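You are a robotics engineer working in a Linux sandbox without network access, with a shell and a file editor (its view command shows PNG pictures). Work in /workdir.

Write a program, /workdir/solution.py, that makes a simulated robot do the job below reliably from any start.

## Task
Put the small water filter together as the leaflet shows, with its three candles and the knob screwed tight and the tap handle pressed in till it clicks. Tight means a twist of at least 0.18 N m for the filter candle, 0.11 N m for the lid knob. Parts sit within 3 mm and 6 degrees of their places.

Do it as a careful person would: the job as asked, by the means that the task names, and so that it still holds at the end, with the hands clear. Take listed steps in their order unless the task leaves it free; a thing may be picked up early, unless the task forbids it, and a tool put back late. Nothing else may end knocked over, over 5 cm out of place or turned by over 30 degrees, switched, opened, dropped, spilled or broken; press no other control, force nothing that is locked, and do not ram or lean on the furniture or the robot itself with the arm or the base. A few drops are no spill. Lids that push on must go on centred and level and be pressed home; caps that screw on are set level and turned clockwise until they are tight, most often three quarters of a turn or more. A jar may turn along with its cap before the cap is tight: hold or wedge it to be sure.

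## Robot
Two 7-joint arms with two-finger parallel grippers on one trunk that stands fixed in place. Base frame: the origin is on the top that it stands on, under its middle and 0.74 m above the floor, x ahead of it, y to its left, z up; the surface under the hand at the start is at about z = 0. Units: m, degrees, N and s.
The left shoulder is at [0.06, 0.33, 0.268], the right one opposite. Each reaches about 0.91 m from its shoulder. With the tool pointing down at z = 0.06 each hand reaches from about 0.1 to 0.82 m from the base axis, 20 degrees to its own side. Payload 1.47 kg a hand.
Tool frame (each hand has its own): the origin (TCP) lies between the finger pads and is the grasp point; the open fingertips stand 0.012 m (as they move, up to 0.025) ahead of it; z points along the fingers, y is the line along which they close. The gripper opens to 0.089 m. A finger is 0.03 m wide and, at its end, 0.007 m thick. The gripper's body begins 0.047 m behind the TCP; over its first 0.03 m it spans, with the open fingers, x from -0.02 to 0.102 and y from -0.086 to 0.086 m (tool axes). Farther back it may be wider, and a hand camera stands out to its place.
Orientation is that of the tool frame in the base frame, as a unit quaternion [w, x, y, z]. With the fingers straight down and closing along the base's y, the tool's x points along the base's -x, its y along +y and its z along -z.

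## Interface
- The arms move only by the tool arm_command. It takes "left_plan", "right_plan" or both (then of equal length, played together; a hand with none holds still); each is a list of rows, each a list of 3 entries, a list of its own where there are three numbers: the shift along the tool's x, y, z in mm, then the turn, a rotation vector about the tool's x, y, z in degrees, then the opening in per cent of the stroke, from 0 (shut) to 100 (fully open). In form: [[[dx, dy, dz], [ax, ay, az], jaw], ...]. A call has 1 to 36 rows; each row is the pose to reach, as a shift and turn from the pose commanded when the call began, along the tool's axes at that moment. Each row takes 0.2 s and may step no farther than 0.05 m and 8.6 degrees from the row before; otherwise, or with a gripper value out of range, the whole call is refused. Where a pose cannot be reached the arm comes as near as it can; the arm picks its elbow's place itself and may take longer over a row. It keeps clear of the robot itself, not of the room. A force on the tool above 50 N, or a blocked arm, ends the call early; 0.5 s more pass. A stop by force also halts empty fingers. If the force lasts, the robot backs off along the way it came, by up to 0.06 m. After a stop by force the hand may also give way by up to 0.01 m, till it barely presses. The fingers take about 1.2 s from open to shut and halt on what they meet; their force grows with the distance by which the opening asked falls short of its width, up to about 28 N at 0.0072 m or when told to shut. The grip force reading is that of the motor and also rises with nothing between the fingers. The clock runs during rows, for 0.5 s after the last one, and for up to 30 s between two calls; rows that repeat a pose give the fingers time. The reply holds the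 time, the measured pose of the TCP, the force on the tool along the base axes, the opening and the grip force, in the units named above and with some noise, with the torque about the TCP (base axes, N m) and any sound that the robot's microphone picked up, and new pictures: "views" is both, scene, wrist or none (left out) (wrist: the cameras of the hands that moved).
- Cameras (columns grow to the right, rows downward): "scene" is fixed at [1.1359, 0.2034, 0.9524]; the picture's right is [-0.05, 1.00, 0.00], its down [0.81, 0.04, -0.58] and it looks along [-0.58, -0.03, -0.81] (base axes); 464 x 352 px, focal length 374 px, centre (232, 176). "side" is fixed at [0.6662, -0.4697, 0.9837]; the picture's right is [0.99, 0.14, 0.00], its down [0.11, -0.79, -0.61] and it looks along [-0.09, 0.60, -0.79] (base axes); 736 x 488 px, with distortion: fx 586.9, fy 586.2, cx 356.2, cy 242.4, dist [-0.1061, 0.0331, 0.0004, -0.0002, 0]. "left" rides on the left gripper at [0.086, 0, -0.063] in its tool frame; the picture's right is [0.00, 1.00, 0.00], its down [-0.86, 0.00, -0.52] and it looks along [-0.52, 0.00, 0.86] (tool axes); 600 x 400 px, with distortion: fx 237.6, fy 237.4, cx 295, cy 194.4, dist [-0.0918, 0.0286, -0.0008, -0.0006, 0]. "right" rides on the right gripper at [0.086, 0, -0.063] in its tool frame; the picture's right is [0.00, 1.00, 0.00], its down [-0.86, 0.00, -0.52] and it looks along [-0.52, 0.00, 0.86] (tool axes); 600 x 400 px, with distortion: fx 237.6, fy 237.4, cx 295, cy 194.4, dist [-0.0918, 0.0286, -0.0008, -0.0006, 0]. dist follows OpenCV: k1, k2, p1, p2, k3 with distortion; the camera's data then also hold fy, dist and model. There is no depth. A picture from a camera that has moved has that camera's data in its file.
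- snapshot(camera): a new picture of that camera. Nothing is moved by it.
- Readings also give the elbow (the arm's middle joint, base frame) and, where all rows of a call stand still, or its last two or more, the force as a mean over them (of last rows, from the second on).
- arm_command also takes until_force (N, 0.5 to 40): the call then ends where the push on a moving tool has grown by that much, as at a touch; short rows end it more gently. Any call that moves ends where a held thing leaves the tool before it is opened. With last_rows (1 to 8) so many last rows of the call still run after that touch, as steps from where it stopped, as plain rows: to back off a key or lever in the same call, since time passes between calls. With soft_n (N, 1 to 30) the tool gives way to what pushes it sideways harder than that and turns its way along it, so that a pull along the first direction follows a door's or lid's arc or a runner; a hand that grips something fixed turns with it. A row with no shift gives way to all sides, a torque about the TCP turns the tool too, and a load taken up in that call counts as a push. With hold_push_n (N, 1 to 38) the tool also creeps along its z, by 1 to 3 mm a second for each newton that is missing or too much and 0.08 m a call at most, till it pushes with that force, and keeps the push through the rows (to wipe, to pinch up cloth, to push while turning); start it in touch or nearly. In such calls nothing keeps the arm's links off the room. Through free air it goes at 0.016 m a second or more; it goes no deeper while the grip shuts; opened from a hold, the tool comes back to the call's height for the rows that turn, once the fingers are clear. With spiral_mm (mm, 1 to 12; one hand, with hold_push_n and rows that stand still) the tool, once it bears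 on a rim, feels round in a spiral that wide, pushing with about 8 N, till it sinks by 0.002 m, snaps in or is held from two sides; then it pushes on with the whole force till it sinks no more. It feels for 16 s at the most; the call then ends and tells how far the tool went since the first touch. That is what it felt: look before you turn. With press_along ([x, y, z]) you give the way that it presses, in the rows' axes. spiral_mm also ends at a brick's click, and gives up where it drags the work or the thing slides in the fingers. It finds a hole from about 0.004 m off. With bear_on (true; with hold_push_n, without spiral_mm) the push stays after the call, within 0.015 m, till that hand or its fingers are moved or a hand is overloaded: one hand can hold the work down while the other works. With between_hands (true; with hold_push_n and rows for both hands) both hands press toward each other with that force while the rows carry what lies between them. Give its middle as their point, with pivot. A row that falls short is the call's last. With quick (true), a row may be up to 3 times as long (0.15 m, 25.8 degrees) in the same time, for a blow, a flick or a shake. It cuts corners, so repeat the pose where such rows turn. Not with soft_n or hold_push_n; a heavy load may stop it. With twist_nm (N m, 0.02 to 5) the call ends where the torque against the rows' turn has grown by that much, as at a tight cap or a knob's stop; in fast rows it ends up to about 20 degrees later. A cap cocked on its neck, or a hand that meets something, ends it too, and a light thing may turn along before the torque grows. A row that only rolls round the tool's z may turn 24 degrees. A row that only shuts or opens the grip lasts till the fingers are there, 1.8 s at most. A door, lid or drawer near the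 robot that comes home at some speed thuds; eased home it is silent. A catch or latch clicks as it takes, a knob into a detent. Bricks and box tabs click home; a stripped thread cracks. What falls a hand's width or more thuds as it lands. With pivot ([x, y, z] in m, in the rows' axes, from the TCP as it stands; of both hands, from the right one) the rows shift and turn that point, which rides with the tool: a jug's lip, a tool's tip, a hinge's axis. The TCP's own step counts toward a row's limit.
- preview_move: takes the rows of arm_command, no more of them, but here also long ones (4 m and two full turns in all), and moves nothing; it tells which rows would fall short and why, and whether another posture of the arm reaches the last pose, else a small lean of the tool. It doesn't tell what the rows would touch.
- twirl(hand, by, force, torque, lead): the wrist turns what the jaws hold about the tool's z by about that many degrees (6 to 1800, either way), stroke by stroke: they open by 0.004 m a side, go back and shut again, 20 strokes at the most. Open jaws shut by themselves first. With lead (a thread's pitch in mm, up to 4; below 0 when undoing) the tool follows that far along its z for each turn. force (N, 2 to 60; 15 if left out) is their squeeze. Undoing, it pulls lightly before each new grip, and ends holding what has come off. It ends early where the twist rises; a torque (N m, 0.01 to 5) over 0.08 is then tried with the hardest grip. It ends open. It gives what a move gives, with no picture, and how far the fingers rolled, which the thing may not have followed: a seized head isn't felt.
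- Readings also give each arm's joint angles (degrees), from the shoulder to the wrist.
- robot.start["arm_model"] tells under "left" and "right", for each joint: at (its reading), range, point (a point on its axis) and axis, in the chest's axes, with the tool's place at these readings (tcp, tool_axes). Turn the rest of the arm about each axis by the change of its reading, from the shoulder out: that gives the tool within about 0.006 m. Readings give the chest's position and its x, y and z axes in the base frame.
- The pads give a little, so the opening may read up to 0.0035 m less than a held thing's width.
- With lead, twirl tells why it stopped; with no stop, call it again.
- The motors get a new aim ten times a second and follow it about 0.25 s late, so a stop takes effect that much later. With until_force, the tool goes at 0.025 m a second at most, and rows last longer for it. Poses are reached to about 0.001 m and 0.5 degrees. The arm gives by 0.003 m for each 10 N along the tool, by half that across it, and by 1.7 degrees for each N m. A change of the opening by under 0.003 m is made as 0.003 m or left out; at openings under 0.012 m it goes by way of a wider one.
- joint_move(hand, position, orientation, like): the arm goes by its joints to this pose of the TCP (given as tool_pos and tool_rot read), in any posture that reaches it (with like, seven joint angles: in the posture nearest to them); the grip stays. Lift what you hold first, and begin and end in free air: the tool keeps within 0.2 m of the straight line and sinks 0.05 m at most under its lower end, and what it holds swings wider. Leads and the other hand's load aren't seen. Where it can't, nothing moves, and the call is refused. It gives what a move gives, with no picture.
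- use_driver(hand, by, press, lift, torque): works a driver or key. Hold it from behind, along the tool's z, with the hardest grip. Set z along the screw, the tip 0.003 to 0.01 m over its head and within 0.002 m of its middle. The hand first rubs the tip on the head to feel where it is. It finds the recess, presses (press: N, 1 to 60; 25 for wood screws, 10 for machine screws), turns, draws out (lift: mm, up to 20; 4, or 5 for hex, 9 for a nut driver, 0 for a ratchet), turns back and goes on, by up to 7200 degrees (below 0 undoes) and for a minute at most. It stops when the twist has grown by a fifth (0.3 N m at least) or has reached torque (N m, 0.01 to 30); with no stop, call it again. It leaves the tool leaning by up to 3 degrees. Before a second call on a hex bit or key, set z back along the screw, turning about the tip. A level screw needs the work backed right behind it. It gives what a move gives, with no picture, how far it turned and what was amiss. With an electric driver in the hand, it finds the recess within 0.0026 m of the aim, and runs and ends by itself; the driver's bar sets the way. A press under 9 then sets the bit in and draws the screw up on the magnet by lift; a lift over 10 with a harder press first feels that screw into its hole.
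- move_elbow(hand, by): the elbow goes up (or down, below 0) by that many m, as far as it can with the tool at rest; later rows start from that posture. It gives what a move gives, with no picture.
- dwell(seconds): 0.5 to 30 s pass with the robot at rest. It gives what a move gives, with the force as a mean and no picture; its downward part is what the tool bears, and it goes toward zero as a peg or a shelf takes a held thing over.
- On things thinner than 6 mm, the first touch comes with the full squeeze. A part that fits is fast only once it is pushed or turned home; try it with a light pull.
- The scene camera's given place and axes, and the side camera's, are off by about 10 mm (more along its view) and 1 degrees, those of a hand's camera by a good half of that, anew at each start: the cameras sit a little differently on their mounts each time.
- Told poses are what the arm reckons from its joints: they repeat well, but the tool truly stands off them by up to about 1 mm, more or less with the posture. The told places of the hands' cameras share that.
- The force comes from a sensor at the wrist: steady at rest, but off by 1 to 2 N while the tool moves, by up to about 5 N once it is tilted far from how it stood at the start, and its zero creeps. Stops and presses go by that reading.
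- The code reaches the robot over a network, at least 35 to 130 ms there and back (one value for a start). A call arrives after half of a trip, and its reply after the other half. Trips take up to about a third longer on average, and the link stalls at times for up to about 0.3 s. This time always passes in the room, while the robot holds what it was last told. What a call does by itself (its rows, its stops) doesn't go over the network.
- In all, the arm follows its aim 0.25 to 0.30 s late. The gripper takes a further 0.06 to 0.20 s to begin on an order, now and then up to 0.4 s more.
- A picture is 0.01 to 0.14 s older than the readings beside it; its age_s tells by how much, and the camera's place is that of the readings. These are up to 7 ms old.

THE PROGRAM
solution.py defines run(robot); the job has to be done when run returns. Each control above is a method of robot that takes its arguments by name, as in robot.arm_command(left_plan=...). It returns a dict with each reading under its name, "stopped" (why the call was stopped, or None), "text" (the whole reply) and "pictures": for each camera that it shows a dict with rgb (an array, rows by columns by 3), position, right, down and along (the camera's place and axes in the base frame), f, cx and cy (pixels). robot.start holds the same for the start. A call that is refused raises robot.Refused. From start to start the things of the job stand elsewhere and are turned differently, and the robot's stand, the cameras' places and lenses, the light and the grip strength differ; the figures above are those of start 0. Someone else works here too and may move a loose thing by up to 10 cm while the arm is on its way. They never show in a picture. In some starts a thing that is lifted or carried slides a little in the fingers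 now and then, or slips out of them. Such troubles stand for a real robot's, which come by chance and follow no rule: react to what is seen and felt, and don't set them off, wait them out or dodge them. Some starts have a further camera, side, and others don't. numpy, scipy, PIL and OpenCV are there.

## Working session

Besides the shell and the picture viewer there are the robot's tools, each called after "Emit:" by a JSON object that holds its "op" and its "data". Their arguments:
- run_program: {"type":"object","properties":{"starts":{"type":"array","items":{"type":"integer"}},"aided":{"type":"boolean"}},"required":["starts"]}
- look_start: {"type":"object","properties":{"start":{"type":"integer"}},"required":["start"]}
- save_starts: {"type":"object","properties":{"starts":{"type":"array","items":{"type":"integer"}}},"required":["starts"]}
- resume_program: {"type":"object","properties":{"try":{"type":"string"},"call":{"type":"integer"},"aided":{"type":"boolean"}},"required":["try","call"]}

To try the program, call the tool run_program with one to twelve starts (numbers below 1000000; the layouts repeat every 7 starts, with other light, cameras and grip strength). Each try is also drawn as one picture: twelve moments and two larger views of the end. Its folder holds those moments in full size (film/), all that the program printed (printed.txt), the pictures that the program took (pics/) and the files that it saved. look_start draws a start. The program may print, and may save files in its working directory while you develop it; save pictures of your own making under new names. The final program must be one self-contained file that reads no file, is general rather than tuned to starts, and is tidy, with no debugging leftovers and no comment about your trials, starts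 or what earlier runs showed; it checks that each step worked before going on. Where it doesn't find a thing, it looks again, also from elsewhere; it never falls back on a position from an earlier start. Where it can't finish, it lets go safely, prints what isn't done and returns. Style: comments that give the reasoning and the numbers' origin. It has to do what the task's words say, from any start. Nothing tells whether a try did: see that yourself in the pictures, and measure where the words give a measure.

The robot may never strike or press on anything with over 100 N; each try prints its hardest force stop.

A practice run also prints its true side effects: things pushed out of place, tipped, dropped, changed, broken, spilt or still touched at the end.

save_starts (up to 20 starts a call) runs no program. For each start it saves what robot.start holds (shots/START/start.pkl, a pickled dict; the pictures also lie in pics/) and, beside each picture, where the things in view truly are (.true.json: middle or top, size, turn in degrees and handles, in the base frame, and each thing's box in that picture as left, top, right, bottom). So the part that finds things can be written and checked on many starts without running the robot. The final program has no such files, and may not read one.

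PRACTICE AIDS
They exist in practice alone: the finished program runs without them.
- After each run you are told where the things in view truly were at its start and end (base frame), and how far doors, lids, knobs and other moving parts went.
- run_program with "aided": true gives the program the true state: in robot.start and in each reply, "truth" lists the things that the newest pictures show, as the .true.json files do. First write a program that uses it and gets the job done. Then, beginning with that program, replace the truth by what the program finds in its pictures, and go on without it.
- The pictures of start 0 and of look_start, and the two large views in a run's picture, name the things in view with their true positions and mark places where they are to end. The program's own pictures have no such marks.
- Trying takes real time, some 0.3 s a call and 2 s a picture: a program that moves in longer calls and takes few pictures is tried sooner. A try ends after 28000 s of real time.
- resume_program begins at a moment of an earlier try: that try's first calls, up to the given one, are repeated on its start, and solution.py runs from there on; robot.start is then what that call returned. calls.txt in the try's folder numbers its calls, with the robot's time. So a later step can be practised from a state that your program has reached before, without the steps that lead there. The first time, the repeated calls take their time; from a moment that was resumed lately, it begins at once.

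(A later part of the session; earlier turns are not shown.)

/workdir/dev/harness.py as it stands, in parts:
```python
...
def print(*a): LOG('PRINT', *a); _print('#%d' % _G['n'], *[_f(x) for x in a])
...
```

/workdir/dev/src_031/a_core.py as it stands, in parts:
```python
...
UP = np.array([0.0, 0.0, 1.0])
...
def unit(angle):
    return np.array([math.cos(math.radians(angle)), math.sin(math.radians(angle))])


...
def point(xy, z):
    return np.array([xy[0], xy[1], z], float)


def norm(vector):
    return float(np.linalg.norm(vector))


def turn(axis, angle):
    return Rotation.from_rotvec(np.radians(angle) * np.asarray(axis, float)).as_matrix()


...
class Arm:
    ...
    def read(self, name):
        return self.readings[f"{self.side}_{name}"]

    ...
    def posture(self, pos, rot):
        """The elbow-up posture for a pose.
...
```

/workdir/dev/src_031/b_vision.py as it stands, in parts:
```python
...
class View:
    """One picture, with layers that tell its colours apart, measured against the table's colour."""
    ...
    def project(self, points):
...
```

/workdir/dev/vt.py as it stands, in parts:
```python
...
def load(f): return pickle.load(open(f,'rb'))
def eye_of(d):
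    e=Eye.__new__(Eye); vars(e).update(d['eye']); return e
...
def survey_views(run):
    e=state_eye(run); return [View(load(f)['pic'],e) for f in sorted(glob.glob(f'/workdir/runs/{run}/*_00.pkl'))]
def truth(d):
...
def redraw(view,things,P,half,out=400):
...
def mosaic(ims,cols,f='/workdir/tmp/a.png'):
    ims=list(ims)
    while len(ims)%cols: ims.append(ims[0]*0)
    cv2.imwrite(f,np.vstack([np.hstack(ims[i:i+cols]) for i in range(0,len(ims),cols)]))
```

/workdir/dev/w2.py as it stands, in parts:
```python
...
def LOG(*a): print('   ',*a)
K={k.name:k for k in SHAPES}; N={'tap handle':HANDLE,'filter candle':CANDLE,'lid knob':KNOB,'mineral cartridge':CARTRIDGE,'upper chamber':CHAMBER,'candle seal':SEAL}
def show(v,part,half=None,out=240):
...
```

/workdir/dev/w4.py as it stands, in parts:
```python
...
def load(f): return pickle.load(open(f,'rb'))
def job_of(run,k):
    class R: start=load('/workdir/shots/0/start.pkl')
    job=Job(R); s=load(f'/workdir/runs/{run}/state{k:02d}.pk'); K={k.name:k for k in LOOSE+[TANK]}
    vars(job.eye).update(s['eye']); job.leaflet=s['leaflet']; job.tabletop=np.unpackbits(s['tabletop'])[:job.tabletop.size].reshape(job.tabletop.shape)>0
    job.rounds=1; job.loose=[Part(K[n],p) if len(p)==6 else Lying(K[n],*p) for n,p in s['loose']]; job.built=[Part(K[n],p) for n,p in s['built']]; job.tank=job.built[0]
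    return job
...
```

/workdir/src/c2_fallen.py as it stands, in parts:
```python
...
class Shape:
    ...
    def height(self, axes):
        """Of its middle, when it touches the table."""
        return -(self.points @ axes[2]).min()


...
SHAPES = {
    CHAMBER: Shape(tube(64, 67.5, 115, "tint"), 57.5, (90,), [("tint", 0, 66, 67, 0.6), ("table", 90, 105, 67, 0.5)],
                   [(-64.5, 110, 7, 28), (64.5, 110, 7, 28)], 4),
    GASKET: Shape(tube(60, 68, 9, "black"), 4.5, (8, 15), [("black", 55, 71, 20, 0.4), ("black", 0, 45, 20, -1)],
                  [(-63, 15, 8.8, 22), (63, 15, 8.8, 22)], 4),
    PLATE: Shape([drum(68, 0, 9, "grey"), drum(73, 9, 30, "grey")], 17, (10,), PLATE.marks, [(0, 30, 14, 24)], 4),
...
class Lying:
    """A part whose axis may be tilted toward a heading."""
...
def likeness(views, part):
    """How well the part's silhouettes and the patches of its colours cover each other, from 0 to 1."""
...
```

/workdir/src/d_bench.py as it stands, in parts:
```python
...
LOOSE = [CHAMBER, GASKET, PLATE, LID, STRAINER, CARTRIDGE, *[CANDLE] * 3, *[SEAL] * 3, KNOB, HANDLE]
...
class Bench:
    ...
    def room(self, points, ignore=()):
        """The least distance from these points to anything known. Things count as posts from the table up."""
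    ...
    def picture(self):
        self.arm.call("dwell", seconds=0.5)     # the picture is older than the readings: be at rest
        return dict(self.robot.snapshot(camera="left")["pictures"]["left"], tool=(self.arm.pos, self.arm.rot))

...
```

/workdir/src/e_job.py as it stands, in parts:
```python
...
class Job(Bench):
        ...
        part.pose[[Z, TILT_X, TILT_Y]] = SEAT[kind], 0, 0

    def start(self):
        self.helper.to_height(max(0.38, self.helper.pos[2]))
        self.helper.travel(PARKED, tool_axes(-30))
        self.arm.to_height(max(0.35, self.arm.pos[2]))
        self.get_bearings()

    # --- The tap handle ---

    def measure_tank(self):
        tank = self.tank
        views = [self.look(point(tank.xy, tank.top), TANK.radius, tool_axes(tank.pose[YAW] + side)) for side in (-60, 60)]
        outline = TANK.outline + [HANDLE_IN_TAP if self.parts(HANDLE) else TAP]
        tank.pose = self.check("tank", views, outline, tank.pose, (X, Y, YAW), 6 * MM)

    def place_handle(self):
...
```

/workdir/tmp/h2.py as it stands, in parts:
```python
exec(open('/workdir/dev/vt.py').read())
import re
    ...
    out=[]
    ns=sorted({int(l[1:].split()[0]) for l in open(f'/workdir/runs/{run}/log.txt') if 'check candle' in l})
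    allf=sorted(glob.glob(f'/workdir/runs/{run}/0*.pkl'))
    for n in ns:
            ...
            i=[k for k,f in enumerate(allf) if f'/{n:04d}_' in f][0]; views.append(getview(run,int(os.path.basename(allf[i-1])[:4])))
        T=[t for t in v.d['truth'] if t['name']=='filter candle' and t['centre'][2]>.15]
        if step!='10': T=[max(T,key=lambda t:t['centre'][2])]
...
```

```bash
cd /workdir; f(){ awk '/===== 3 handle/{p=1} p' runs/$1/log.txt | grep -v " stray \| found \|=====" | awk '{ if ($3=="lie") {last=$0} else { if (last!="" && $3=="righting") print last; last=""; print } }' | sed 's/  */ /g' | cut -c1-175; }; f 032_start1 | head -64
```

```text
#200 t331 lie handle [(-6, 0.62), (33, 0.58), (17, 0.54), (114, 0.81), (177, 0.74)] [535.7 88.5 7.7] [ 52.3 113.5]
#200 t331 righting [538. 91.4 26.2] lean 0 False [ 26.5 29.3 0. 113.4 0. 37.3 78.8] 13.98
#206 t341 took 38 [22.4, 29.2, 4.3, 113.4, -3.4, 37.5, 81.2]
#207 t343 set down [685.5 516.3 28.2] 23.11 [-16.6 49.4 0. 77.7 -0. 52.9 95.7]
#214 t352 TRUTH down handle off [-0.81 0.09 0.45] tool [ 0.39 -0.71 -0.44] tilt 110 yaw -158
#215 t354 put [-0.1 0.3 -1.5] [-14.5, 49.3, -2.8, 78.0, 2.2, 52.5, 94.2]
#232 t382 lie handle [(14, 0.62), (39, 0.58), (3, 0.62), (110, 0.7), (186, 0.64)] [689.1 511.1 8.1] [353.3 109.7]
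#232 t382 righting [692.8 510.6 26.2] lean 0 False [-15.9 50.8 0. 75.5 -0. 53.7 -22.6] 39.24
#240 t398 PRINT handle the fingers did not close on the handle as they should
#290 t499 lie handle [(0, 0.7), (37, 0.59), (40, 0.56), (111, 0.83), (178, 0.74)] [686.5 511.6 7.1] [112. 111.2]
#290 t499 righting [682.3 521.9 30.3] lean 38 68.18 [-28.6 54.3 0. 73.7 42.1 64.6 61.3] 42.72
#293 t508 PRINT handle stopped in row 10 (left hand): the arm was blocked; the commanded pose is now the measured one
#342 t607 lie handle [(17, 0.62), (38, 0.59), (37, 0.55), (112, 0.82), (179, 0.74)] [685.9 512.1 8.4] [110.8 111.6]
#342 t607 righting [681.9 522.6 30.3] lean 38 68.59 [-28.6 54.9 0. 72.3 42. 65.8 59.8] 19.7
#345 t614 PRINT handle stopped in row 10 (left hand): the arm was blocked; the commanded pose is now the measured one
#361 t639 STOOD cartridge
#376 t665 STOOD seal
#391 t691 lie candle [(0, 0.3), (0, 0.28), (0, 0.25), (91, 0.89)] [576. 180.6 18.8] [345.1 90.7]
#391 t691 righting [574. 181.2 30.4] lean 30 60.73 [15.9 52.3 0. 71.2 0.5 86.5 0.9] 3.967
#399 t707 took 38 [15.1, 52.2, 1.1, 71.2, -0.1, 86.6, 1.1]
#401 t711 set down [454.9 294.2 40.6] 29.52 [ 36.9 42.8 0. 156.4 54.1 -70.9 19.4]
#408 t721 TRUTH down candle off [-0.56 -0.21 0.86] tool [ 0.46 -0.06 -0.94] tilt 0 yaw 13
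#409 t723 put [-0.24 -0.63 -0.39] [-28.4, 16.1, 49.9, 159.7, -127.5, 63.9, 162.8]
#425 t748 STOOD candle
#440 t773 lie knob [(0, 0.7), (0, 0.67), (0, 0.6), (39, 0.7), (87, 0.76), (179, 0.69)] [523.6 7.3 14.3] [356. 86.8]
#440 t773 righting [527.8 7. 29.6] lean 15 61.84 [32.1 43. 0. 87. 7.8 63.4 23.9] -3.007
#447 t787 took 33.6 [25.1, 43.5, 9.0, 86.8, 1.0, 63.4, 27.9]
#448 t789 set down [ 451.2 -140.9 26.8] 20.84 [ 31.4 64.9 0. 64. 54.6 88.1 -134.6]
#453 t799 TRUTH down knob off [1.5 1.1 2.7] tool [ 1.5 0. -2.9] tilt 9 yaw 10
#454 t801 put [ 0.8 -0.2 -1.5] [37.9, 66.2, -12.2, 62.7, 64.1, 93.4, -136.4]
#470 t825 lie knob [(0, 0.81), (7, 0.77), (16, 0.73), (40, 0.83), (85, 0.84), (179, 0.82)] [ 444.7 -146.2 13.6] [205.1 84.8]
#470 t825 righting [ 443.8 -146.6 26.5] lean 0 False [51.2 41.7 0. 91.8 -0. 46.5 76.3] 23.35
#474 t833 took 33.2 [46.5, 41.7, 5.7, 91.8, -5.3, 46.8, 79.5]
#475 t836 set down [ 476. -118. 30.7] 4.596 [47.1 41.1 0. 92. -0. 46.9 92.3]
#480 t841 TRUTH down knob off [-1.9 -1.6 -2. ] tool [-2.4 -0.2 2. ] tilt 0 yaw 30
#481 t843 put [ 0.4 -0. -4.2] [47.6, 41.5, -0.6, 91.9, 0.6, 46.6, 92.2]
#497 t870 lie knob [(0, 0.81), (-3, 0.77), (15, 0.73), (40, 0.83), (81, 0.84), (181, 0.82)] [ 476.3 -114.9 14.7] [96.9 81.3]
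#497 t870 righting [ 476.2 -113.9 27.3] lean 0 False [ 46.8 41. 0. 92.8 -0. 46.2 -36.3] 41.88
#503 t884 took 33.6 [45.7, 40.8, 1.4, 93.0, -1.3, 46.1, -35.4]
#504 t886 set down [ 484. -110.4 30.5] 14.22 [ 46.1 41.2 0. 92. -0. 46.9 -97. ]
#510 t894 TRUTH down knob off [ 1.3 1.3 -3.6] tool [-1.8 0.3 3.6] tilt 0 yaw -30
#511 t896 put [-0.3 -0.2 -3. ] [43.5, 41.4, 3.1, 92.1, -2.6, 46.5, -95.4]
#526 t919 lie knob [(1, 0.8), (0, 0.76), (11, 0.71), (41, 0.82), (83, 0.83), (176, 0.8)] [ 480.8 -111.9 13.9] [212.7 83.3]
#526 t919 righting [ 477.2 -114.2 29.6] lean 15 58.27 [ 51.1 40.4 0. 94.6 -20.1 45.3 -82.7] 8.486
#534 t936 took 33.6 [63.5, 41.2, -15.0, 95.3, -7.4, 43.3, -89.7]
#535 t938 set down [ 451.8 -141.5 27.7] 24.2 [ 32.3 65.3 0. 61.5 50.4 88.5 -131.6]
#542 t948 TRUTH down knob off [-2.2 -0.9 0.5] tool [1.7 0.4 1.7] tilt 73 yaw -49
#543 t950 put [-0.08 0.02 -0.46] [34.3, 64.9, -3.6, 61.8, 53.4, 89.3, -134.1]
#560 t975 lie knob [(0, 0.62), (6, 0.58), (1, 0.55), (43, 0.64), (83, 0.79), (180, 0.63)] [ 441.5 -145.2 14. ] [35.3 82.8]
#560 t975 righting [ 450.7 -138.7 28.4] lean 55 17.78 [ 33.1 60.3 0. 68.6 50.3 82.8 -134.6] 21.04
#568 t995 took 33.6 [33.4, 60.1, -0.6, 68.8, 50.4, 83.1, -133.8]
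#570 t999 set down [ 480.3 -124.2 30.4] 29.78 [ 50.7 55.7 0. 64.4 -10.4 75. -29.4]
#577 t1009 TRUTH down knob off [ 0.1 -2.9 1.1] tool [ 2.4 0.2 -1.9] tilt 12 yaw 26
#578 t1011 put [-0.33 -0.54 -1. ] [54.4, 55.7, -6.2, 64.8, -4.9, 74.3, -32.4]
#595 t1036 lie knob [(4, 0.83), (-1, 0.79), (13, 0.74), (38, 0.84), (84, 0.84), (180, 0.83)] [ 478.9 -120. 14.1] [92.5 84.4]
#595 t1036 righting [ 478.8 -119. 26.7] lean 0 False [ 47. 42. 0. 91.1 0. 46.8 -40.5] 44.59
#602 t1051 took 33.6 [45.6, 41.8, 1.6, 91.5, -1.3, 46.5, -39.9]
#603 t1054 set down [ 446. -146. 30.2] 10.2 [ 51. 41.5 0. 91.5 -0. 47.1 -96.5]
#610 t1062 TRUTH down knob off [ 1.7 0.8 -2.7] tool [-1.9 -0.2 2.7] tilt 0 yaw -34
#611 t1064 put [-0.6 -0.2 -3.5] [49.1, 41.8, 2.3, 91.5, -2.0, 46.8, -95.2]
#613 t1067 PRINT knob the knob does not stand up
#660 t1154 lie knob [(4, 0.8), (1, 0.77), (13, 0.72), (39, 0.83), (85, 0.84), (177, 0.81)] [ 444.2 -147.1 13.4] [330.3 84.6]
#660 t1154 righting [ 447.9 -149.2 29.6] lean 15 59.58 [49. 54.5 0. 66.5 4.7 73.3 18.7] 34.05
#667 t1167 took 34 [43.9, 54.6, 8.8, 66.7, -2.1, 72.9, 20.5]
```

```bash
cd /workdir; g(){ echo "== $1"; awk '/===== 3 handle/{p=1} p' runs/$1/log.txt | grep " righting\|set down\|PRINT\|STOOD\|TRUTH down" | sed 's/  */ /g; s/ t[0-9]* / /; s/; the commanded.*//; s/tool \[[^]]*\] //' | cut -c1-130; }; g 032_start3 | head -42; g 032_start4 | head -14; g 032_start5 | head -24
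```

```text
== 032_start3
#208 righting [433.7 359. 30.4] lean 30 False [ -9.1 23.4 0. 121.4 8.9 64.5 10.9] 8.079
#215 set down [538.5 -81.9 31.1] 6.662 [31.5 51.1 0. 76.4 33.3 63.9 58.3]
#222 TRUTH down handle off [ 0.58 -0.71 0.64] tilt 180 yaw 132
#240 righting [534.2 -86.6 26.2] lean 0 False [41.3 45.3 0. 85.5 -0. 49.3 86.3] 34.73
#247 set down [533.3 -85.3 26.7] 7.867 [41.3 44.9 0. 86. -0. 49.1 86.2]
#254 TRUTH down handle off [-0.9 1.2 1. ] tilt 180 yaw 133
#271 righting [533.5 -84.8 26.2] lean 0 False [41.2 44.9 0. 86. -0. 49. 86.7] 34.22
#278 PRINT handle there is no room on the table
#281 set down [533.8 -85.1 28.3] 34.61 [41.2 44.8 0. 85.9 -0. 49.3 6.5]
#288 TRUTH down handle off [0.6 1.1 1.9] tilt 180 yaw 53
#335 righting [535.3 -85.1 26.2] lean 0 False [41.1 45.2 0. 85.5 0. 49.3 6.4] 16.62
#344 set down [653.8 559.9 28.2] 27.45 [-21.2 46.1 0. 83.5 -0. 50.3 -75.9]
#349 TRUTH down handle off [-0.1 -0. 2. ] tilt 180 yaw 33
#366 righting [654.6 559.9 26.2] lean 0 False [-21.1 46.5 0. 83.3 -0. 50.2 -78. ] 27.61
#375 set down [654.1 559.9 26.8] 27.54 [-21.2 46.3 0. 83.4 0. 50.2 102. ]
#381 TRUTH down handle off [ 0.14 -0.1 0.88] tilt 180 yaw -147
#398 righting [654.5 559.6 26.2] lean 0 False [-21.1 46.4 0. 83.4 0. 50.2 105. ] 27.28
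#405 set down [653.9 560.4 28.5] 27.88 [-21.2 46.2 0. 83.4 0. 50.4 104.9]
#412 TRUTH down handle off [0.1 1.3 1.9] tilt 180 yaw -147
#429 righting [647.3 569.5 25.6] lean 66 4 [ -41.1 57.9 0. 80.2 70.8 74.9 -137. ] 23.47
#432 PRINT handle stopped in row 8 (left hand): the arm was blocked
#480 righting [653.8 560.5 26.2] lean 0 False [-21.2 46.4 0. 83.5 -0. 50.2 -74.9] 27.69
#488 PRINT handle the fingers did not close on the handle as they should
#503 STOOD cartridge
#518 PRINT seal the seal lies where it cannot be taken
#567 PRINT seal the seal lies where it cannot be taken
#615 PRINT seal the seal lies where it cannot be taken
#630 righting [760.3 346.6 29.4] lean 0 False [-1.4 62.1 0. 54.5 0. 63.5 4.8] 12.26
#640 set down [643.1 584.9 32.3] 27.88 [-23.6 45.7 0. 83.7 -0. 50.7 102.5]
#647 TRUTH down candle off [-0.5 0.7 1.8] tilt 90 yaw -145
#664 righting [638.3 592.2 29.7] lean 45 44.19 [ -37.5 50.3 0. 83.2 54. 61.8 -126. ] 27.81
#667 PRINT candle stopped in row 9 (left hand): the arm was blocked (forearm on something outside)
#715 righting [638.1 592.6 29.7] lean 45 45.68 [ -37.8 50.3 0. 83.5 52.4 61.9 -123.5] 27.77
#718 PRINT candle stopped in row 9 (left hand): the arm was blocked (forearm on something outside)
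#766 righting [639.7 590.5 30.4] lean 30 56.3 [ -32.9 46.3 0. 86.4 37.5 52.7 -110.7] 3.035
#776 set down [591. 97.7 63.6] 24.74 [ 6.2 37.9 0. 104.2 68.1 63. 45.5]
#776 PRINT candle it found no way there; nothing moved
#790 righting [517.4 236.7 30.7] lean 30 64 [13.9 38.3 0. 96. -4.3 75.4 -7.7] 4.439
#798 PRINT knob the fingers did not close on the knob as they should
#846 righting [603.8 207.4 25.7] lean 66 11.4 [ 32.8 64.7 0. 66. -49.5 97. 142.5] 1.643
#856 set down [536.6 -92.8 29.6] 24.83 [ 43.4 55.5 0. 64.8 -4.6 70.1 -24.8]
== 032_start4
#204 righting [494.9 137.8 29.2] lean 15 False [ 19.7 26.3 0. 116.1 12.2 49.4 34.8] -14
#211 PRINT handle the fingers met something beside the handle
#259 righting [495.2 138.1 29.2] lean 15 False [ 19.8 26.5 0. 115.9 12.1 49.7 34. ] -14
#262 PRINT handle stopped in row 8 (left hand): the force on the tool passed its limit at 73 N (the readings are from after the st
#310 righting [496.4 139.8 29.2] lean 15 False [ 19.3 26.3 0. 116.3 12.5 49.1 36.6] -14
#317 PRINT handle the fingers met something beside the handle
#332 STOOD cartridge
#347 righting [682.9 41.9 30.7] lean 38 14.11 [ 13.5 66. 0. 52.4 39.3 73.7 -116. ] 9.169
#357 set down [604.2 455.9 29.7] 20.62 [-10.9 40.9 0. 90.7 -6.7 61.4 -20.3]
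#364 TRUTH down seal off [ 1.3 -0.3 1.1] tilt 142 yaw 145
#381 STOOD seal
#396 righting [474.5 452.2 29.7] lean 45 45.48 [ 14.9 34.8 0. 137. 85.8 -43.9 -11.1] 24.28
#405 set down [519.8 420.3 63.3] 23.18 [ -8.9 50.8 0. 72.4 -4.1 102.1 -4.2]
== 032_start5
#206 righting [517.7 88.7 29.2] lean 15 False [ 27.9 35.4 0. 100.2 -0.3 59.5 -1.2] -8.128
#215 set down [662.4 579. 29.6] 24.86 [-26.4 46.8 0. 83.7 19.8 47.4 91.4]
#239 righting [673.6 573. 26.2] lean 0 False [-21.6 51.2 0. 74.8 -0. 54. -8.8] 1.473
#247 PRINT handle the fingers did not close on the handle as they should
#297 righting [664.8 575.3 26.2] lean 0 False [-22.1 49.6 0. 77.7 0. 52.7 108. ] 15.45
#305 set down [657.4 574.6 29.4] 18.45 [-22.3 47.8 0. 80.4 -0. 51.9 127.8]
#330 righting [637.9 567.6 26.2] lean 0 False [-22.3 44.1 0. 87.6 -0. 48.3 118.3] 11.09
#334 PRINT handle the fingers met something beside the handle
#382 righting [637.5 567.4 26.2] lean 0 False [-22.3 44. 0. 87.8 0. 48.3 -60.1] 2.318
#391 set down [ 483.2 -141.6 29.2] 19.38 [ 48.1 45.4 0. 84.6 -0. 50. -89.7]
#414 righting [ 480.1 -150.9 26.2] lean 0 False [ 48.9 46.7 0. 82.9 0. 50.4 -29.3] 22.36
#422 PRINT handle the fingers did not close on the handle as they should
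#437 STOOD cartridge
#452 STOOD seal
#467 righting [562.4 471.1 30.4] lean 30 56.13 [-25.4 24.8 0. 135.6 -0.9 -2.5 -41.8] 6.749
#474 PRINT candle the fingers met something beside the candle
#522 righting [547.3 429.8 30.4] lean 30 54.91 [-20.5 21.7 0. 141.7 1.5 -5.8 -41.3] 12.42
#531 set down [ 481.9 -143.6 63.6] 26.26 [31.5 60.6 0. 62.6 50.7 85.3 51.3]
#531 PRINT candle it found no way there; nothing moved
#534 set down [ 491.5 -120.7 32.1] 19.72 [ 55.5 54.2 0. 70.1 -28.9 71.5 127.9]
#589 righting [ 490.5 -122.2 29.7] lean 45 43.76 [ 60.1 65.8 0. 53.6 -38.1 87.5 131.9] 10.97
#599 set down [508.3 -97.4 64.3] 21.21 [29.7 53.4 0. 70.5 41.3 78.6 52. ]
#624 STOOD candle
```

```bash
cd /workdir; p(){ sed -n "/^#$2 /,/^#$3 /p" runs/$1/moves.txt | sed 's/  */ /g; s/ g[0-9.]* / /; s/; the comm.*//' | cut -c1-190; echo; }; p 032_start1 291 293;  p 032_start4 260 262; p 032_start3 665 667; grep -n "^ *29[1-3] \|^29[1-3]" runs/032_start1/calls.txt | cut -c1-300; ls runs/032_start1 | grep -v pkl | head -30
```

```text
#291 t503.4 arm_command l [668.6 504.6 315.7] o53.1 F[-0.3, 0.7, 0.7] M[-0.12, -0.04, 0.0] j7 116.4 
#292 t504.8 joint_move l [654.2 513. 379.3] o53.1 F[0.1, 0.7, 0.0] M[-0.08, 0.04, -0.03] j7 88.4 
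#293 t507.6 arm_command l [682.1 520.6 69.5] o48.1 F[-0.1, 0.4, 0.6] M[-0.02, 0.0, 0.01] j7 67.7 stopped in row 10 (left hand): the arm was blocked 

#260 t456.4 arm_command l [533. 119.9 314.4] o48.4 F[0.1, -0.2, 0.3] M[0.03, 0.01, 0.0] j7 119.9 
#261 t458.6 joint_move l [495.3 138.1 315.1] o48.4 F[0.3, -0.3, 0.3] M[0.06, 0.03, 0.0] j7 42.4 
#262 t460.9 arm_command l [502.3 137.7 98.2] o58.0 F[-0.6, -0.1, -0.8] M[0.01, -0.06, 0.01] j7 39.6 stopped in row 8 (left hand): the force on the tool passed its limit at 73 N (the readings

#665 t1217.2 arm_command l [648.5 572.7 314.7] o50.4 F[0.1, 0.7, -0.1] M[-0.09, 0.01, 0.0] j7 119.7 
#666 t1222.1 joint_move l [637.8 592.2 380.3] o50.4 F[-0.2, -0.3, 0.7] M[0.06, 0.05, 0.0] j7 -92.8 
#667 t1224.6 arm_command l [646.8 604. 136.4] o50.4 F[-0.3, -0.3, 1.0] M[0.07, 0.06, 0.0] j7 -117.3 stopped in row 9 (left hand): the arm was blocked (forearm on something outside) 

291:291 503.4 s arm_command
292:292 504.8 s joint_move
293:293 507.6 s arm_command
calls.txt
film
film.png
log.txt
moves.txt
pics
printed.txt
solution.py
state00.pk
state01.pk
state02.pk
state03.pk
state04.pk
state05.pk
state06.pk
state07.pk
state08.pk
state09.pk
state10.pk
state11.pk
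state12.pk
```

```bash
cd /workdir; cat dev/kin.py | head -20; cat > tmp/k1.py <<'E'
exec(open('/workdir/dev/w4.py').read().split("if __name__")[0])
M=load('/workdir/shots/0/start.pkl')['arm_model']['left']
def chain(q):
    T=np.eye(4); out=[]
    for k in range(7):
        p,a=np.array(M['point'][k]),np.array(M['axis'][k]); out.append((T@np.r_[p,1])[:3]+[0,0,.268])
        R=turn(a,q[k]-M['at'][k]); S=np.eye(4); S[:3,:3]=R; S[:3,3]=p-R@p; T=T@S
    return np.array(out+[(T@np.r_[M['tcp'],1])[:3]+[0,0,.268]])
for run in ('032_start1','032_start3','032_start4'):
    job=job_of(run,2); job.loose=[]
    for f in sorted(glob.glob(f'/workdir/runs/{run}/*trouble.pkl')):
        n=int(f.split('/')[-1][:4])
        if (run[-1],n) not in [('1',296),('1',348),('3',435),('3',670),('3',721),('3',919),('4',265)]: continue
        d=load(f); s=d['state']; q=s['left_joint angles']; P=chain(q); pos,rot=d['pic']['tool']; po=job.arm.posture(pos,rot)
        print(run,n,q,'plan',po.angles,'elbow',np.array(s['left_elbow'])*1000)
        print('   joints',(P[3:]*1000).round().tolist())
        fore=np.linspace(P[3],P[5],8)
        print('   room model',np.array([job.room(p[None]) for p in po.links])*1000,'actual elbow->wrist',np.array([job.room(p[None]) for p in fore])*1000, 'leaflet',job.leaflet)
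E
python3 tmp/k1.py; ls runs/032_start1/*trouble.pkl runs/032_start3/*trouble.pkl | xargs -n1 basename | tr '\n' ' '
```

```text
import numpy as np,pickle
from scipy.spatial.transform import Rotation as Rot
M=pickle.load(open('/workdir/shots/0/start.pkl','rb'))['arm_model']
def fk(h,q):
    m=M[h]; R=np.eye(3); t=np.zeros(3); pts=[];ax=[]
    for a,p,q0,qi in zip(m['axis'],m['point'],m['at'],q):
        a=np.array(a); p=np.array(p); pts.append(R@p+t+[0,0,.268]); ax.append(R@a)
        S=Rot.from_rotvec(a*np.radians(qi-q0)).as_matrix(); t=t+R@(p-S@p); R=R@S
    return R@m['tcp']+t+[0,0,.268],R@np.array(m['tool_axes']).T,np.array(pts),np.array(ax)
if __name__=='__main__':
    np.set_printoptions(precision=3,suppress=True)
    for h in M:
        p,R,P,A=fk(h,[0,0,0,90,0,90,0]); print(h,p,'\n',R,'\n',P,'\n',A)
    import re
    for l in open('/workdir/runs/004_start0/printed.txt'):
        w=l.split(); q=eval(re.search(r'J (\[.*?\])',l).group(1)); p,R,P,A=fk(w[1],q); print(w[0],q,p,P[3])
0242_03trouble.pkl 0295_03trouble.pkl 0615_12trouble.pkl 0852_12trouble.pkl 0280_03trouble.pkl 0434_03trouble.pkl 0520_06trouble.pkl 0569_06trouble.pkl 0669_07trouble.pkl 0720_07trouble.pkl 0800_12trouble.pkl 0918_12trouble.pkl 
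```

```bash
cd /workdir; sed -i "s/if (run\[-1\],n) not in .*/if (run[-1],n) not in [('1',295),('3',434),('3',669),('3',720),('3',918),('4',264)]: continue/" tmp/k1.py; python3 tmp/k1.py
```

```text
032_start1 295 [-38.2, 51.0, 14.4, 74.9, 30.1, 63.7, 67.7] plan [-28.9  50.3   0.   74.3  40.9  67.7  64.1] elbow [271.9 481.  413.1]
   joints [[272.0, 480.0, 413.0], [569.0, 616.0, 282.0], [569.0, 616.0, 282.0], [648.0, 607.0, 188.0], [681.0, 520.0, 70.0]]
   room model [101.  101.2 101.4 111.4 123.3 135.3 147.2] actual elbow->wrist [ 91.2  93.4  95.6  97.8 100.  102.2 104.4 106.6] leaflet [array([0.5, 0.4]), 135]
032_start3 434 [-28.1, 43.3, -20.8, 84.1, 78.7, 88.0, -128.3] plan [ -42.4   41.4    0.    84.9   67.5   79.1 -125.3] elbow [260.2 457.9 448. ]
   joints [[260.0, 458.0, 448.0], [472.0, 705.0, 316.0], [472.0, 705.0, 316.0], [563.0, 688.0, 234.0], [647.0, 581.0, 172.0]]
   room model [ 82.7  54.2  50.8  52.8  72.9  92.9 112.9] actual elbow->wrist [125.2 115.2 105.2  95.2  85.2  75.2  65.1  55.1] leaflet [array([0.5, 0.5]), 141]
032_start3 669 [-42.3, 40.5, 5.4, 83.2, 46.9, 64.8, -117.3] plan [ -38.3   40.4    0.    82.8   50.9   66.5 -120. ] elbow [233.1 481.  457.1]
   joints [[233.0, 481.0, 457.0], [496.0, 678.0, 332.0], [496.0, 678.0, 332.0], [580.0, 686.0, 242.0], [647.0, 604.0, 136.0]]
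   room model [ 92.3  83.8  75.3  96.8 110.8 124.8 138.7] actual elbow->wrist [102.2 100.9  99.7  98.5  97.3  96.   94.8  93.6] leaflet [array([0.5, 0.5]), 141]
032_start3 720 [-41.8, 40.5, 4.5, 83.3, 47.3, 65.1, -117.8] plan [ -38.7   40.4    0.    83.4   49.5   66.4 -117.4] elbow [233.9 480.  457.1]
   joints [[234.0, 480.0, 457.0], [495.0, 679.0, 331.0], [495.0, 679.0, 331.0], [579.0, 687.0, 241.0], [645.0, 605.0, 135.0]]
   room model [ 90.8  82.4  74.1  92.1 106.9 121.6 136.4] actual elbow->wrist [103.1 101.5 100.   98.4  96.8  95.3  93.7  92.2] leaflet [array([0.5, 0.5]), 141]
032_start3 918 [-29.7, 46.0, -23.2, 81.6, 77.2, 94.6, -130.4] plan [ -45.2   43.4    0.    82.8   64.2   84.4 -126.3] elbow [262.1 469.2 436.8]
   joints [[262.0, 469.0, 437.0], [459.0, 730.0, 308.0], [459.0, 730.0, 308.0], [546.0, 705.0, 224.0], [623.0, 592.0, 164.0]]
   room model [57.7 44.2 60.1 26.8 49.3 71.8 94.3] actual elbow->wrist [114.4 102.4  90.3  78.2  66.1  54.   41.9  29.8] leaflet [array([0.5, 0.5]), 141]
032_start4 264 [2.6, 20.4, 17.9, 112.8, 4.9, 58.3, 39.6] plan [ 19.3  19.7   0.  112.7  12.2  59.   33.8] elbow [208.1 307.  524.9]
   joints [[208.0, 307.0, 525.0], [490.0, 188.0, 353.0], [490.0, 188.0, 353.0], [539.0, 155.0, 245.0], [504.0, 139.0, 100.0]]
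   room model [ 90.1 148.1 206.2 218.  271.9 255.1 196. ] actual elbow->wrist [175.2 150.6 155.6 198.9 242.3 267.3 242.7 218.1] leaflet [array([0.4, 0.5]), 135]
```

```bash
cd /workdir; ls runs/032_start3/film; python3 - <<'E'
import cv2,numpy as np,glob
a=cv2.imread('/workdir/start0/pics/000_scene.png'); b=cv2.imread('/workdir/start0/pics/000_side.png')
a=cv2.resize(a,None,fx=488/352,fy=488/352); cv2.imwrite('/workdir/tmp/a.png',np.hstack([a,b]))
E
```

```text
00_0s.png
01_70s.png
02_108s.png
03_172s.png
04_265s.png
05_390s.png
06_632s.png
07_848s.png
08_1065s.png
09_1312s.png
10_1536s.png
11_1853s.png
```

View /workdir/tmp/a.png

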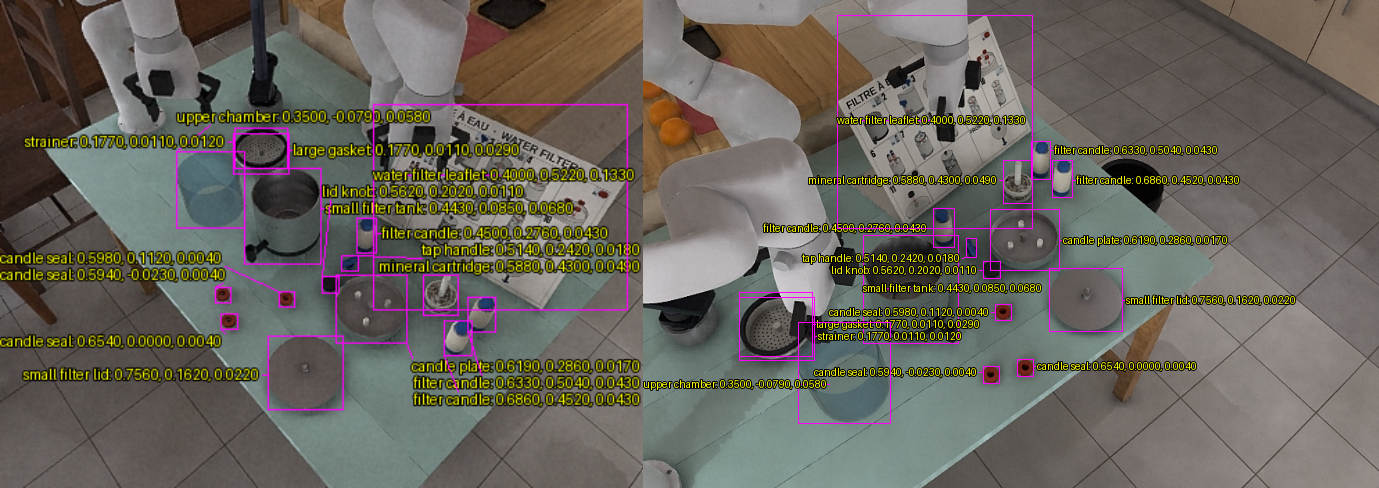

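```bash
cd /workdir; python3 - <<'E'
import json,glob
for s in (1,3):
    for t in json.load(open(glob.glob(f'/workdir/shots/{s}/pics/*scene.true.json')[0])):
        if 'leaflet' in t['name']: print(t)
E
grep "^#71[5-9] " runs/032_start3/moves.txt | cut -c1-100; python3 - <<'E'
exec(open('/workdir/dev/w4.py').read().split("if __name__")[0])
for r in ('032_start1','032_start3'): j=job_of(r,2); print(j.leaflet[0]*1000,j.leaflet[1])
E
```

```text
#716 t1325.8 arm_command l  [643.6 578.5 314.8] o50.4 g0.2 F[0.0, 0.6, 0.8] M[-0.09, 0.0, 0.0] j7 11
#717 t1330.8 joint_move l  [638.2 592.1 380.2] o50.4 g0.1 F[-0.2, 0.0, 0.7] M[0.02, 0.03, -0.02] j7 
#718 t1333.3 arm_command l  [645.6 604.7 135.4] o50.4 g0.1 F[0.2, 0.0, 2.1] M[0.11, 0.12, -0.04] j7 
#719 t1334.4 dwell l  [645.6 604.9 135.3] o50.4 g0.1 F[0.0, -0.1, 0.5] M[0.02, 0.05, -0.03] j7 -117.
[474.3 416.8] 135
[473.9 450.2] 141Traceback (most recent call last):
  File "<stdin>", line 4, in <module>
TypeError: string indices must be integers, not 'str'
```

View /workdir/runs/032_start3/film/09_1312s.png

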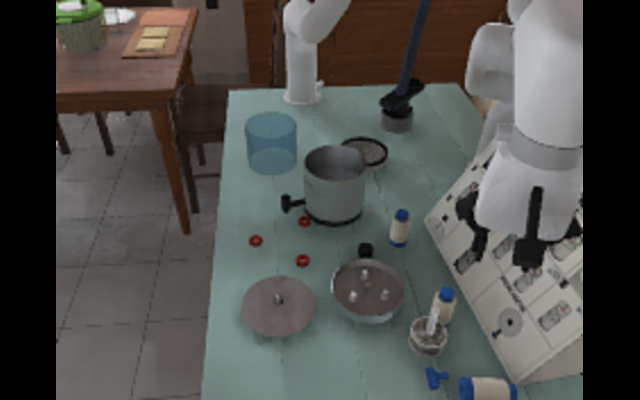

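```bash
cd /workdir; cat > tmp/k2.py <<'E'
exec(open('/workdir/tmp/k1.py').read().split("for run in")[0])
def seg(a,b,n=30): return np.linspace(a,b,n)
def report(run,q,label):
    job=job_of(run,2); foot,lean=job.leaflet
    T=[t for f in sorted(glob.glob(f'/workdir/runs/{run}/*_00.pkl'))[:4] for t in load(f)['truth'] if 'leaflet' in t['name']][0]
    if label=='first': print(T)
    c=np.array(T['centre']); ln=T['yaw']+90
    top=c+point(unit(ln)*.0965,.1325); edge=seg(top-point(unit(ln-90),0)*.21,top+point(unit(ln-90),0)*.21,85)
    Tm=np.eye(4); ax=[];pt=[]
    for k in range(7):
        p,a=np.array(M['point'][k]),np.array(M['axis'][k]); pt.append((Tm@np.r_[p,1])[:3]+[0,0,.268]); ax.append(Tm[:3,:3]@a)
        R=turn(a,q[k]-M['at'][k]); S=np.eye(4); S[:3,:3]=R; S[:3,3]=p-R@p; Tm=Tm@S
    d=lambda P:round(1000*np.linalg.norm(P[:,None]-edge,axis=-1).min())
    s=np.sign(ax[4]@(pt[3]-pt[4])); 
    fore=seg(pt[4],pt[4]+s*ax[4]*.3425); up=seg(pt[1],pt[1]+np.sign(ax[2]@(pt[3]-pt[1]))*ax[2]*.293)
    dist=np.linalg.norm(fore[:,None]-edge,axis=-1).min(1)
    print(run,label,'upper',d(up),'elbow',d(pt[3][None]),'fore',d(fore),'at',round(dist.argmin()/29*342),'wrist',d(pt[4][None]))
report('032_start1',[-38.2, 51.0, 14.4, 74.9, 30.1, 63.7, 67.7],'first')
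report('032_start3',[-28.1, 43.3, -20.8, 84.1, 78.7, 88.0, -128.3],'blocked')
report('032_start3',[-42.3, 40.5, 5.4, 83.2, 46.9, 64.8, -117.3],'blocked')
report('032_start3',[-29.7, 46.0, -23.2, 81.6, 77.2, 94.6, -130.4],'blocked')
report('032_start3',[-23.6,45.7,0,83.7,0,50.7,102.5],'ok')
report('032_start3',[-32.9,46.3,0,86.4,37.5,52.7,-110.7],'ok')
report('032_start5',[-26.4,46.8,0,83.7,19.8,47.4,91.4],'ok')
report('032_start1',[-16.6,49.4,0,77.7,0,52.9,95.7],'ok')
E
python3 tmp/k2.py
```

```text
{'name': 'water filter leaflet', 'centre': [0.405, 0.482, 0.133], 'size': [0.42, 0.193, 0.265], 'yaw': 46.0, 'tilt': 0, 'foot_top_z': [0.0, 0.265]}
032_start1 first upper 96 elbow 147 fore 112 at 71 wrist 123
032_start3 blocked upper 112 elbow 184 fore 60 at 0 wrist 60
032_start3 blocked upper 118 elbow 191 fore 95 at 0 wrist 95
032_start3 blocked upper 107 elbow 173 fore 43 at 0 wrist 43
032_start3 ok upper 109 elbow 182 fore 187 at 118 wrist 207
032_start3 ok upper 107 elbow 170 fore 112 at 59 wrist 120
032_start5 ok upper 111 elbow 175 fore 135 at 59 wrist 142
032_start1 ok upper 100 elbow 173 fore 203 at 165 wrist 237
```

```bash
cd /workdir; cat > dev/w5.py <<'E'
exec(open('/workdir/dev/w4.py').read().split("if __name__")[0])
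exec('def eye_of'+open('/workdir/dev/vt.py').read().split('def eye_of')[1])
NAME={'handle':'tap handle','knob':'lid knob','candle':'filter candle','seal':'candle seal','cartridge':'mineral cartridge'}
def cases(runs):
    """(run,n,kind,files,truth) for each inspect"""
    out=[]
    for run in runs:
        fs=sorted(glob.glob(f'/workdir/runs/{run}/0*.pkl')); ns=[int(f.split('/')[-1][:4]) for f in fs]
        L=open(f'/workdir/runs/{run}/log.txt').read().split('\n')
        for a,l in zip(L,L[1:]):
            w=l.split()
            if len(w)>3 and w[2]=='lie' and ' stray ' not in a and w[3] in NAME:
                n=int(w[0][1:]); i=ns.index(n); xy=np.array(l.split('] [')[1].split()[:2],float)/1000
                T=[t for f in fs[i-2:i+1] for t in load(f)['truth'] if t['name']==NAME[w[3]]]
                if T: out.append((run,n,w[3],fs[i-2:i+1],min(T,key=lambda t:norm(np.array(t['centre'][:2])-xy))))
    return out
def vw(f): d=load(f); return View(d['pic'],eye_of(d))
E
cat > tmp/v1.py <<'E'
exec(open('/workdir/dev/w5.py').read())
C=cases([f'032_start{s}' for s in (1,3,4,5)]); pickle.dump(C,open('/workdir/tmp/cases.pk','wb'))
import collections; print(collections.Counter((c[2],round(c[4]['tilt'],-1)) for c in C))
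seen=set(); ims=[]
for run,n,k,fs,t in C:
    key=(k,round(t['tilt'],-1))
    if k in('knob','handle') and key not in seen:
        seen.add(key)
        for f in fs:
            im=redraw(vw(f),[],t['centre'],36,200); cv2.putText(im,f"{k} {t['tilt']} {t['yaw']}",(2,14),0,.5,(0,255,255)); ims.append(im)
mosaic(ims,6)
E
python3 tmp/v1.py
```

```text
Counter({('knob', 0): 14, ('handle', 110): 7, ('knob', 80): 6, ('candle', 90): 5, ('seal', 0): 4, ('handle', 180): 4, ('cartridge', 0): 3, ('candle', 0): 1, ('seal', 90): 1})
```

View /workdir/tmp/a.png

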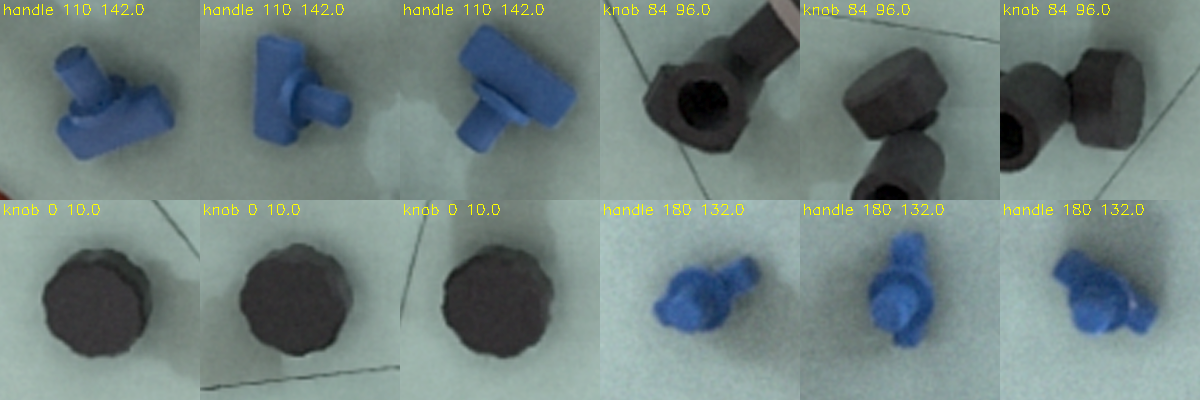

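```bash
cd /workdir; cat > tmp/v2.py <<'E'
exec(open('/workdir/dev/w5.py').read())
C=pickle.load(open('/workdir/tmp/cases.pk','rb')); K={k.name:k for k in LOOSE}
seen=set(); ims=[]
for run,n,k,fs,t in C:
    key=(k,round(t['tilt'],-1),run if t['tilt']==0 else 0)
    if k in('knob','handle') and key not in seen and len(ims)<12:
        seen.add(key); kind=K[k]; ax=turn(UP,t['yaw']-90)@turn([0,1,0],t['tilt'])
        part=Lying(kind,np.array(t['centre'])+ax[:,2]*(SHAPES[kind].middle-kind.height/2),t['yaw']-90,t['tilt'])
        V=[vw(f) for f in fs]; print(k,t['tilt'],part.middle*1000,SHAPES[kind].height(part.axes)*1000,likeness(V,part))
        for v in V[:2]:
            lay=SHAPES[kind].pieces[0][1]; rgb=v.picture['rgb']; v.picture['rgb']=np.dstack([v.layers[lay]*150]*3).astype('uint8')
            im=redraw(v,[],t['centre'],36,200); u=v.project(np.array(t['centre'],float)); s=200/72
            for pts,_ in part.shape.pieces:
                px=(v.project(part.middle+pts@part.axes.T)-u)*s+100
                cv2.polylines(im,[cv2.convexHull(np.round(px*16).astype(np.int32))],True,(0,0,255),1,cv2.LINE_AA,4)
            ims.append(im)
mosaic(ims,6)
E
python3 tmp/v2.py
```

```text
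handle 110 [535.5  89.4   8.9] 8.802704823837567 0.7929125494489057
knob 84 [525.    6.3  16.3] 17.53404300086657 0.7145228610384913
knob 0 [ 445. -146.   14.] 13.999999999999998 0.7882591589023242
handle 180 [534. -86.  12.] 12.000000000000004 0.7775276863844421
knob 0 [512. 239.  14.] 14.000000000000004 0.8594448714940385
```

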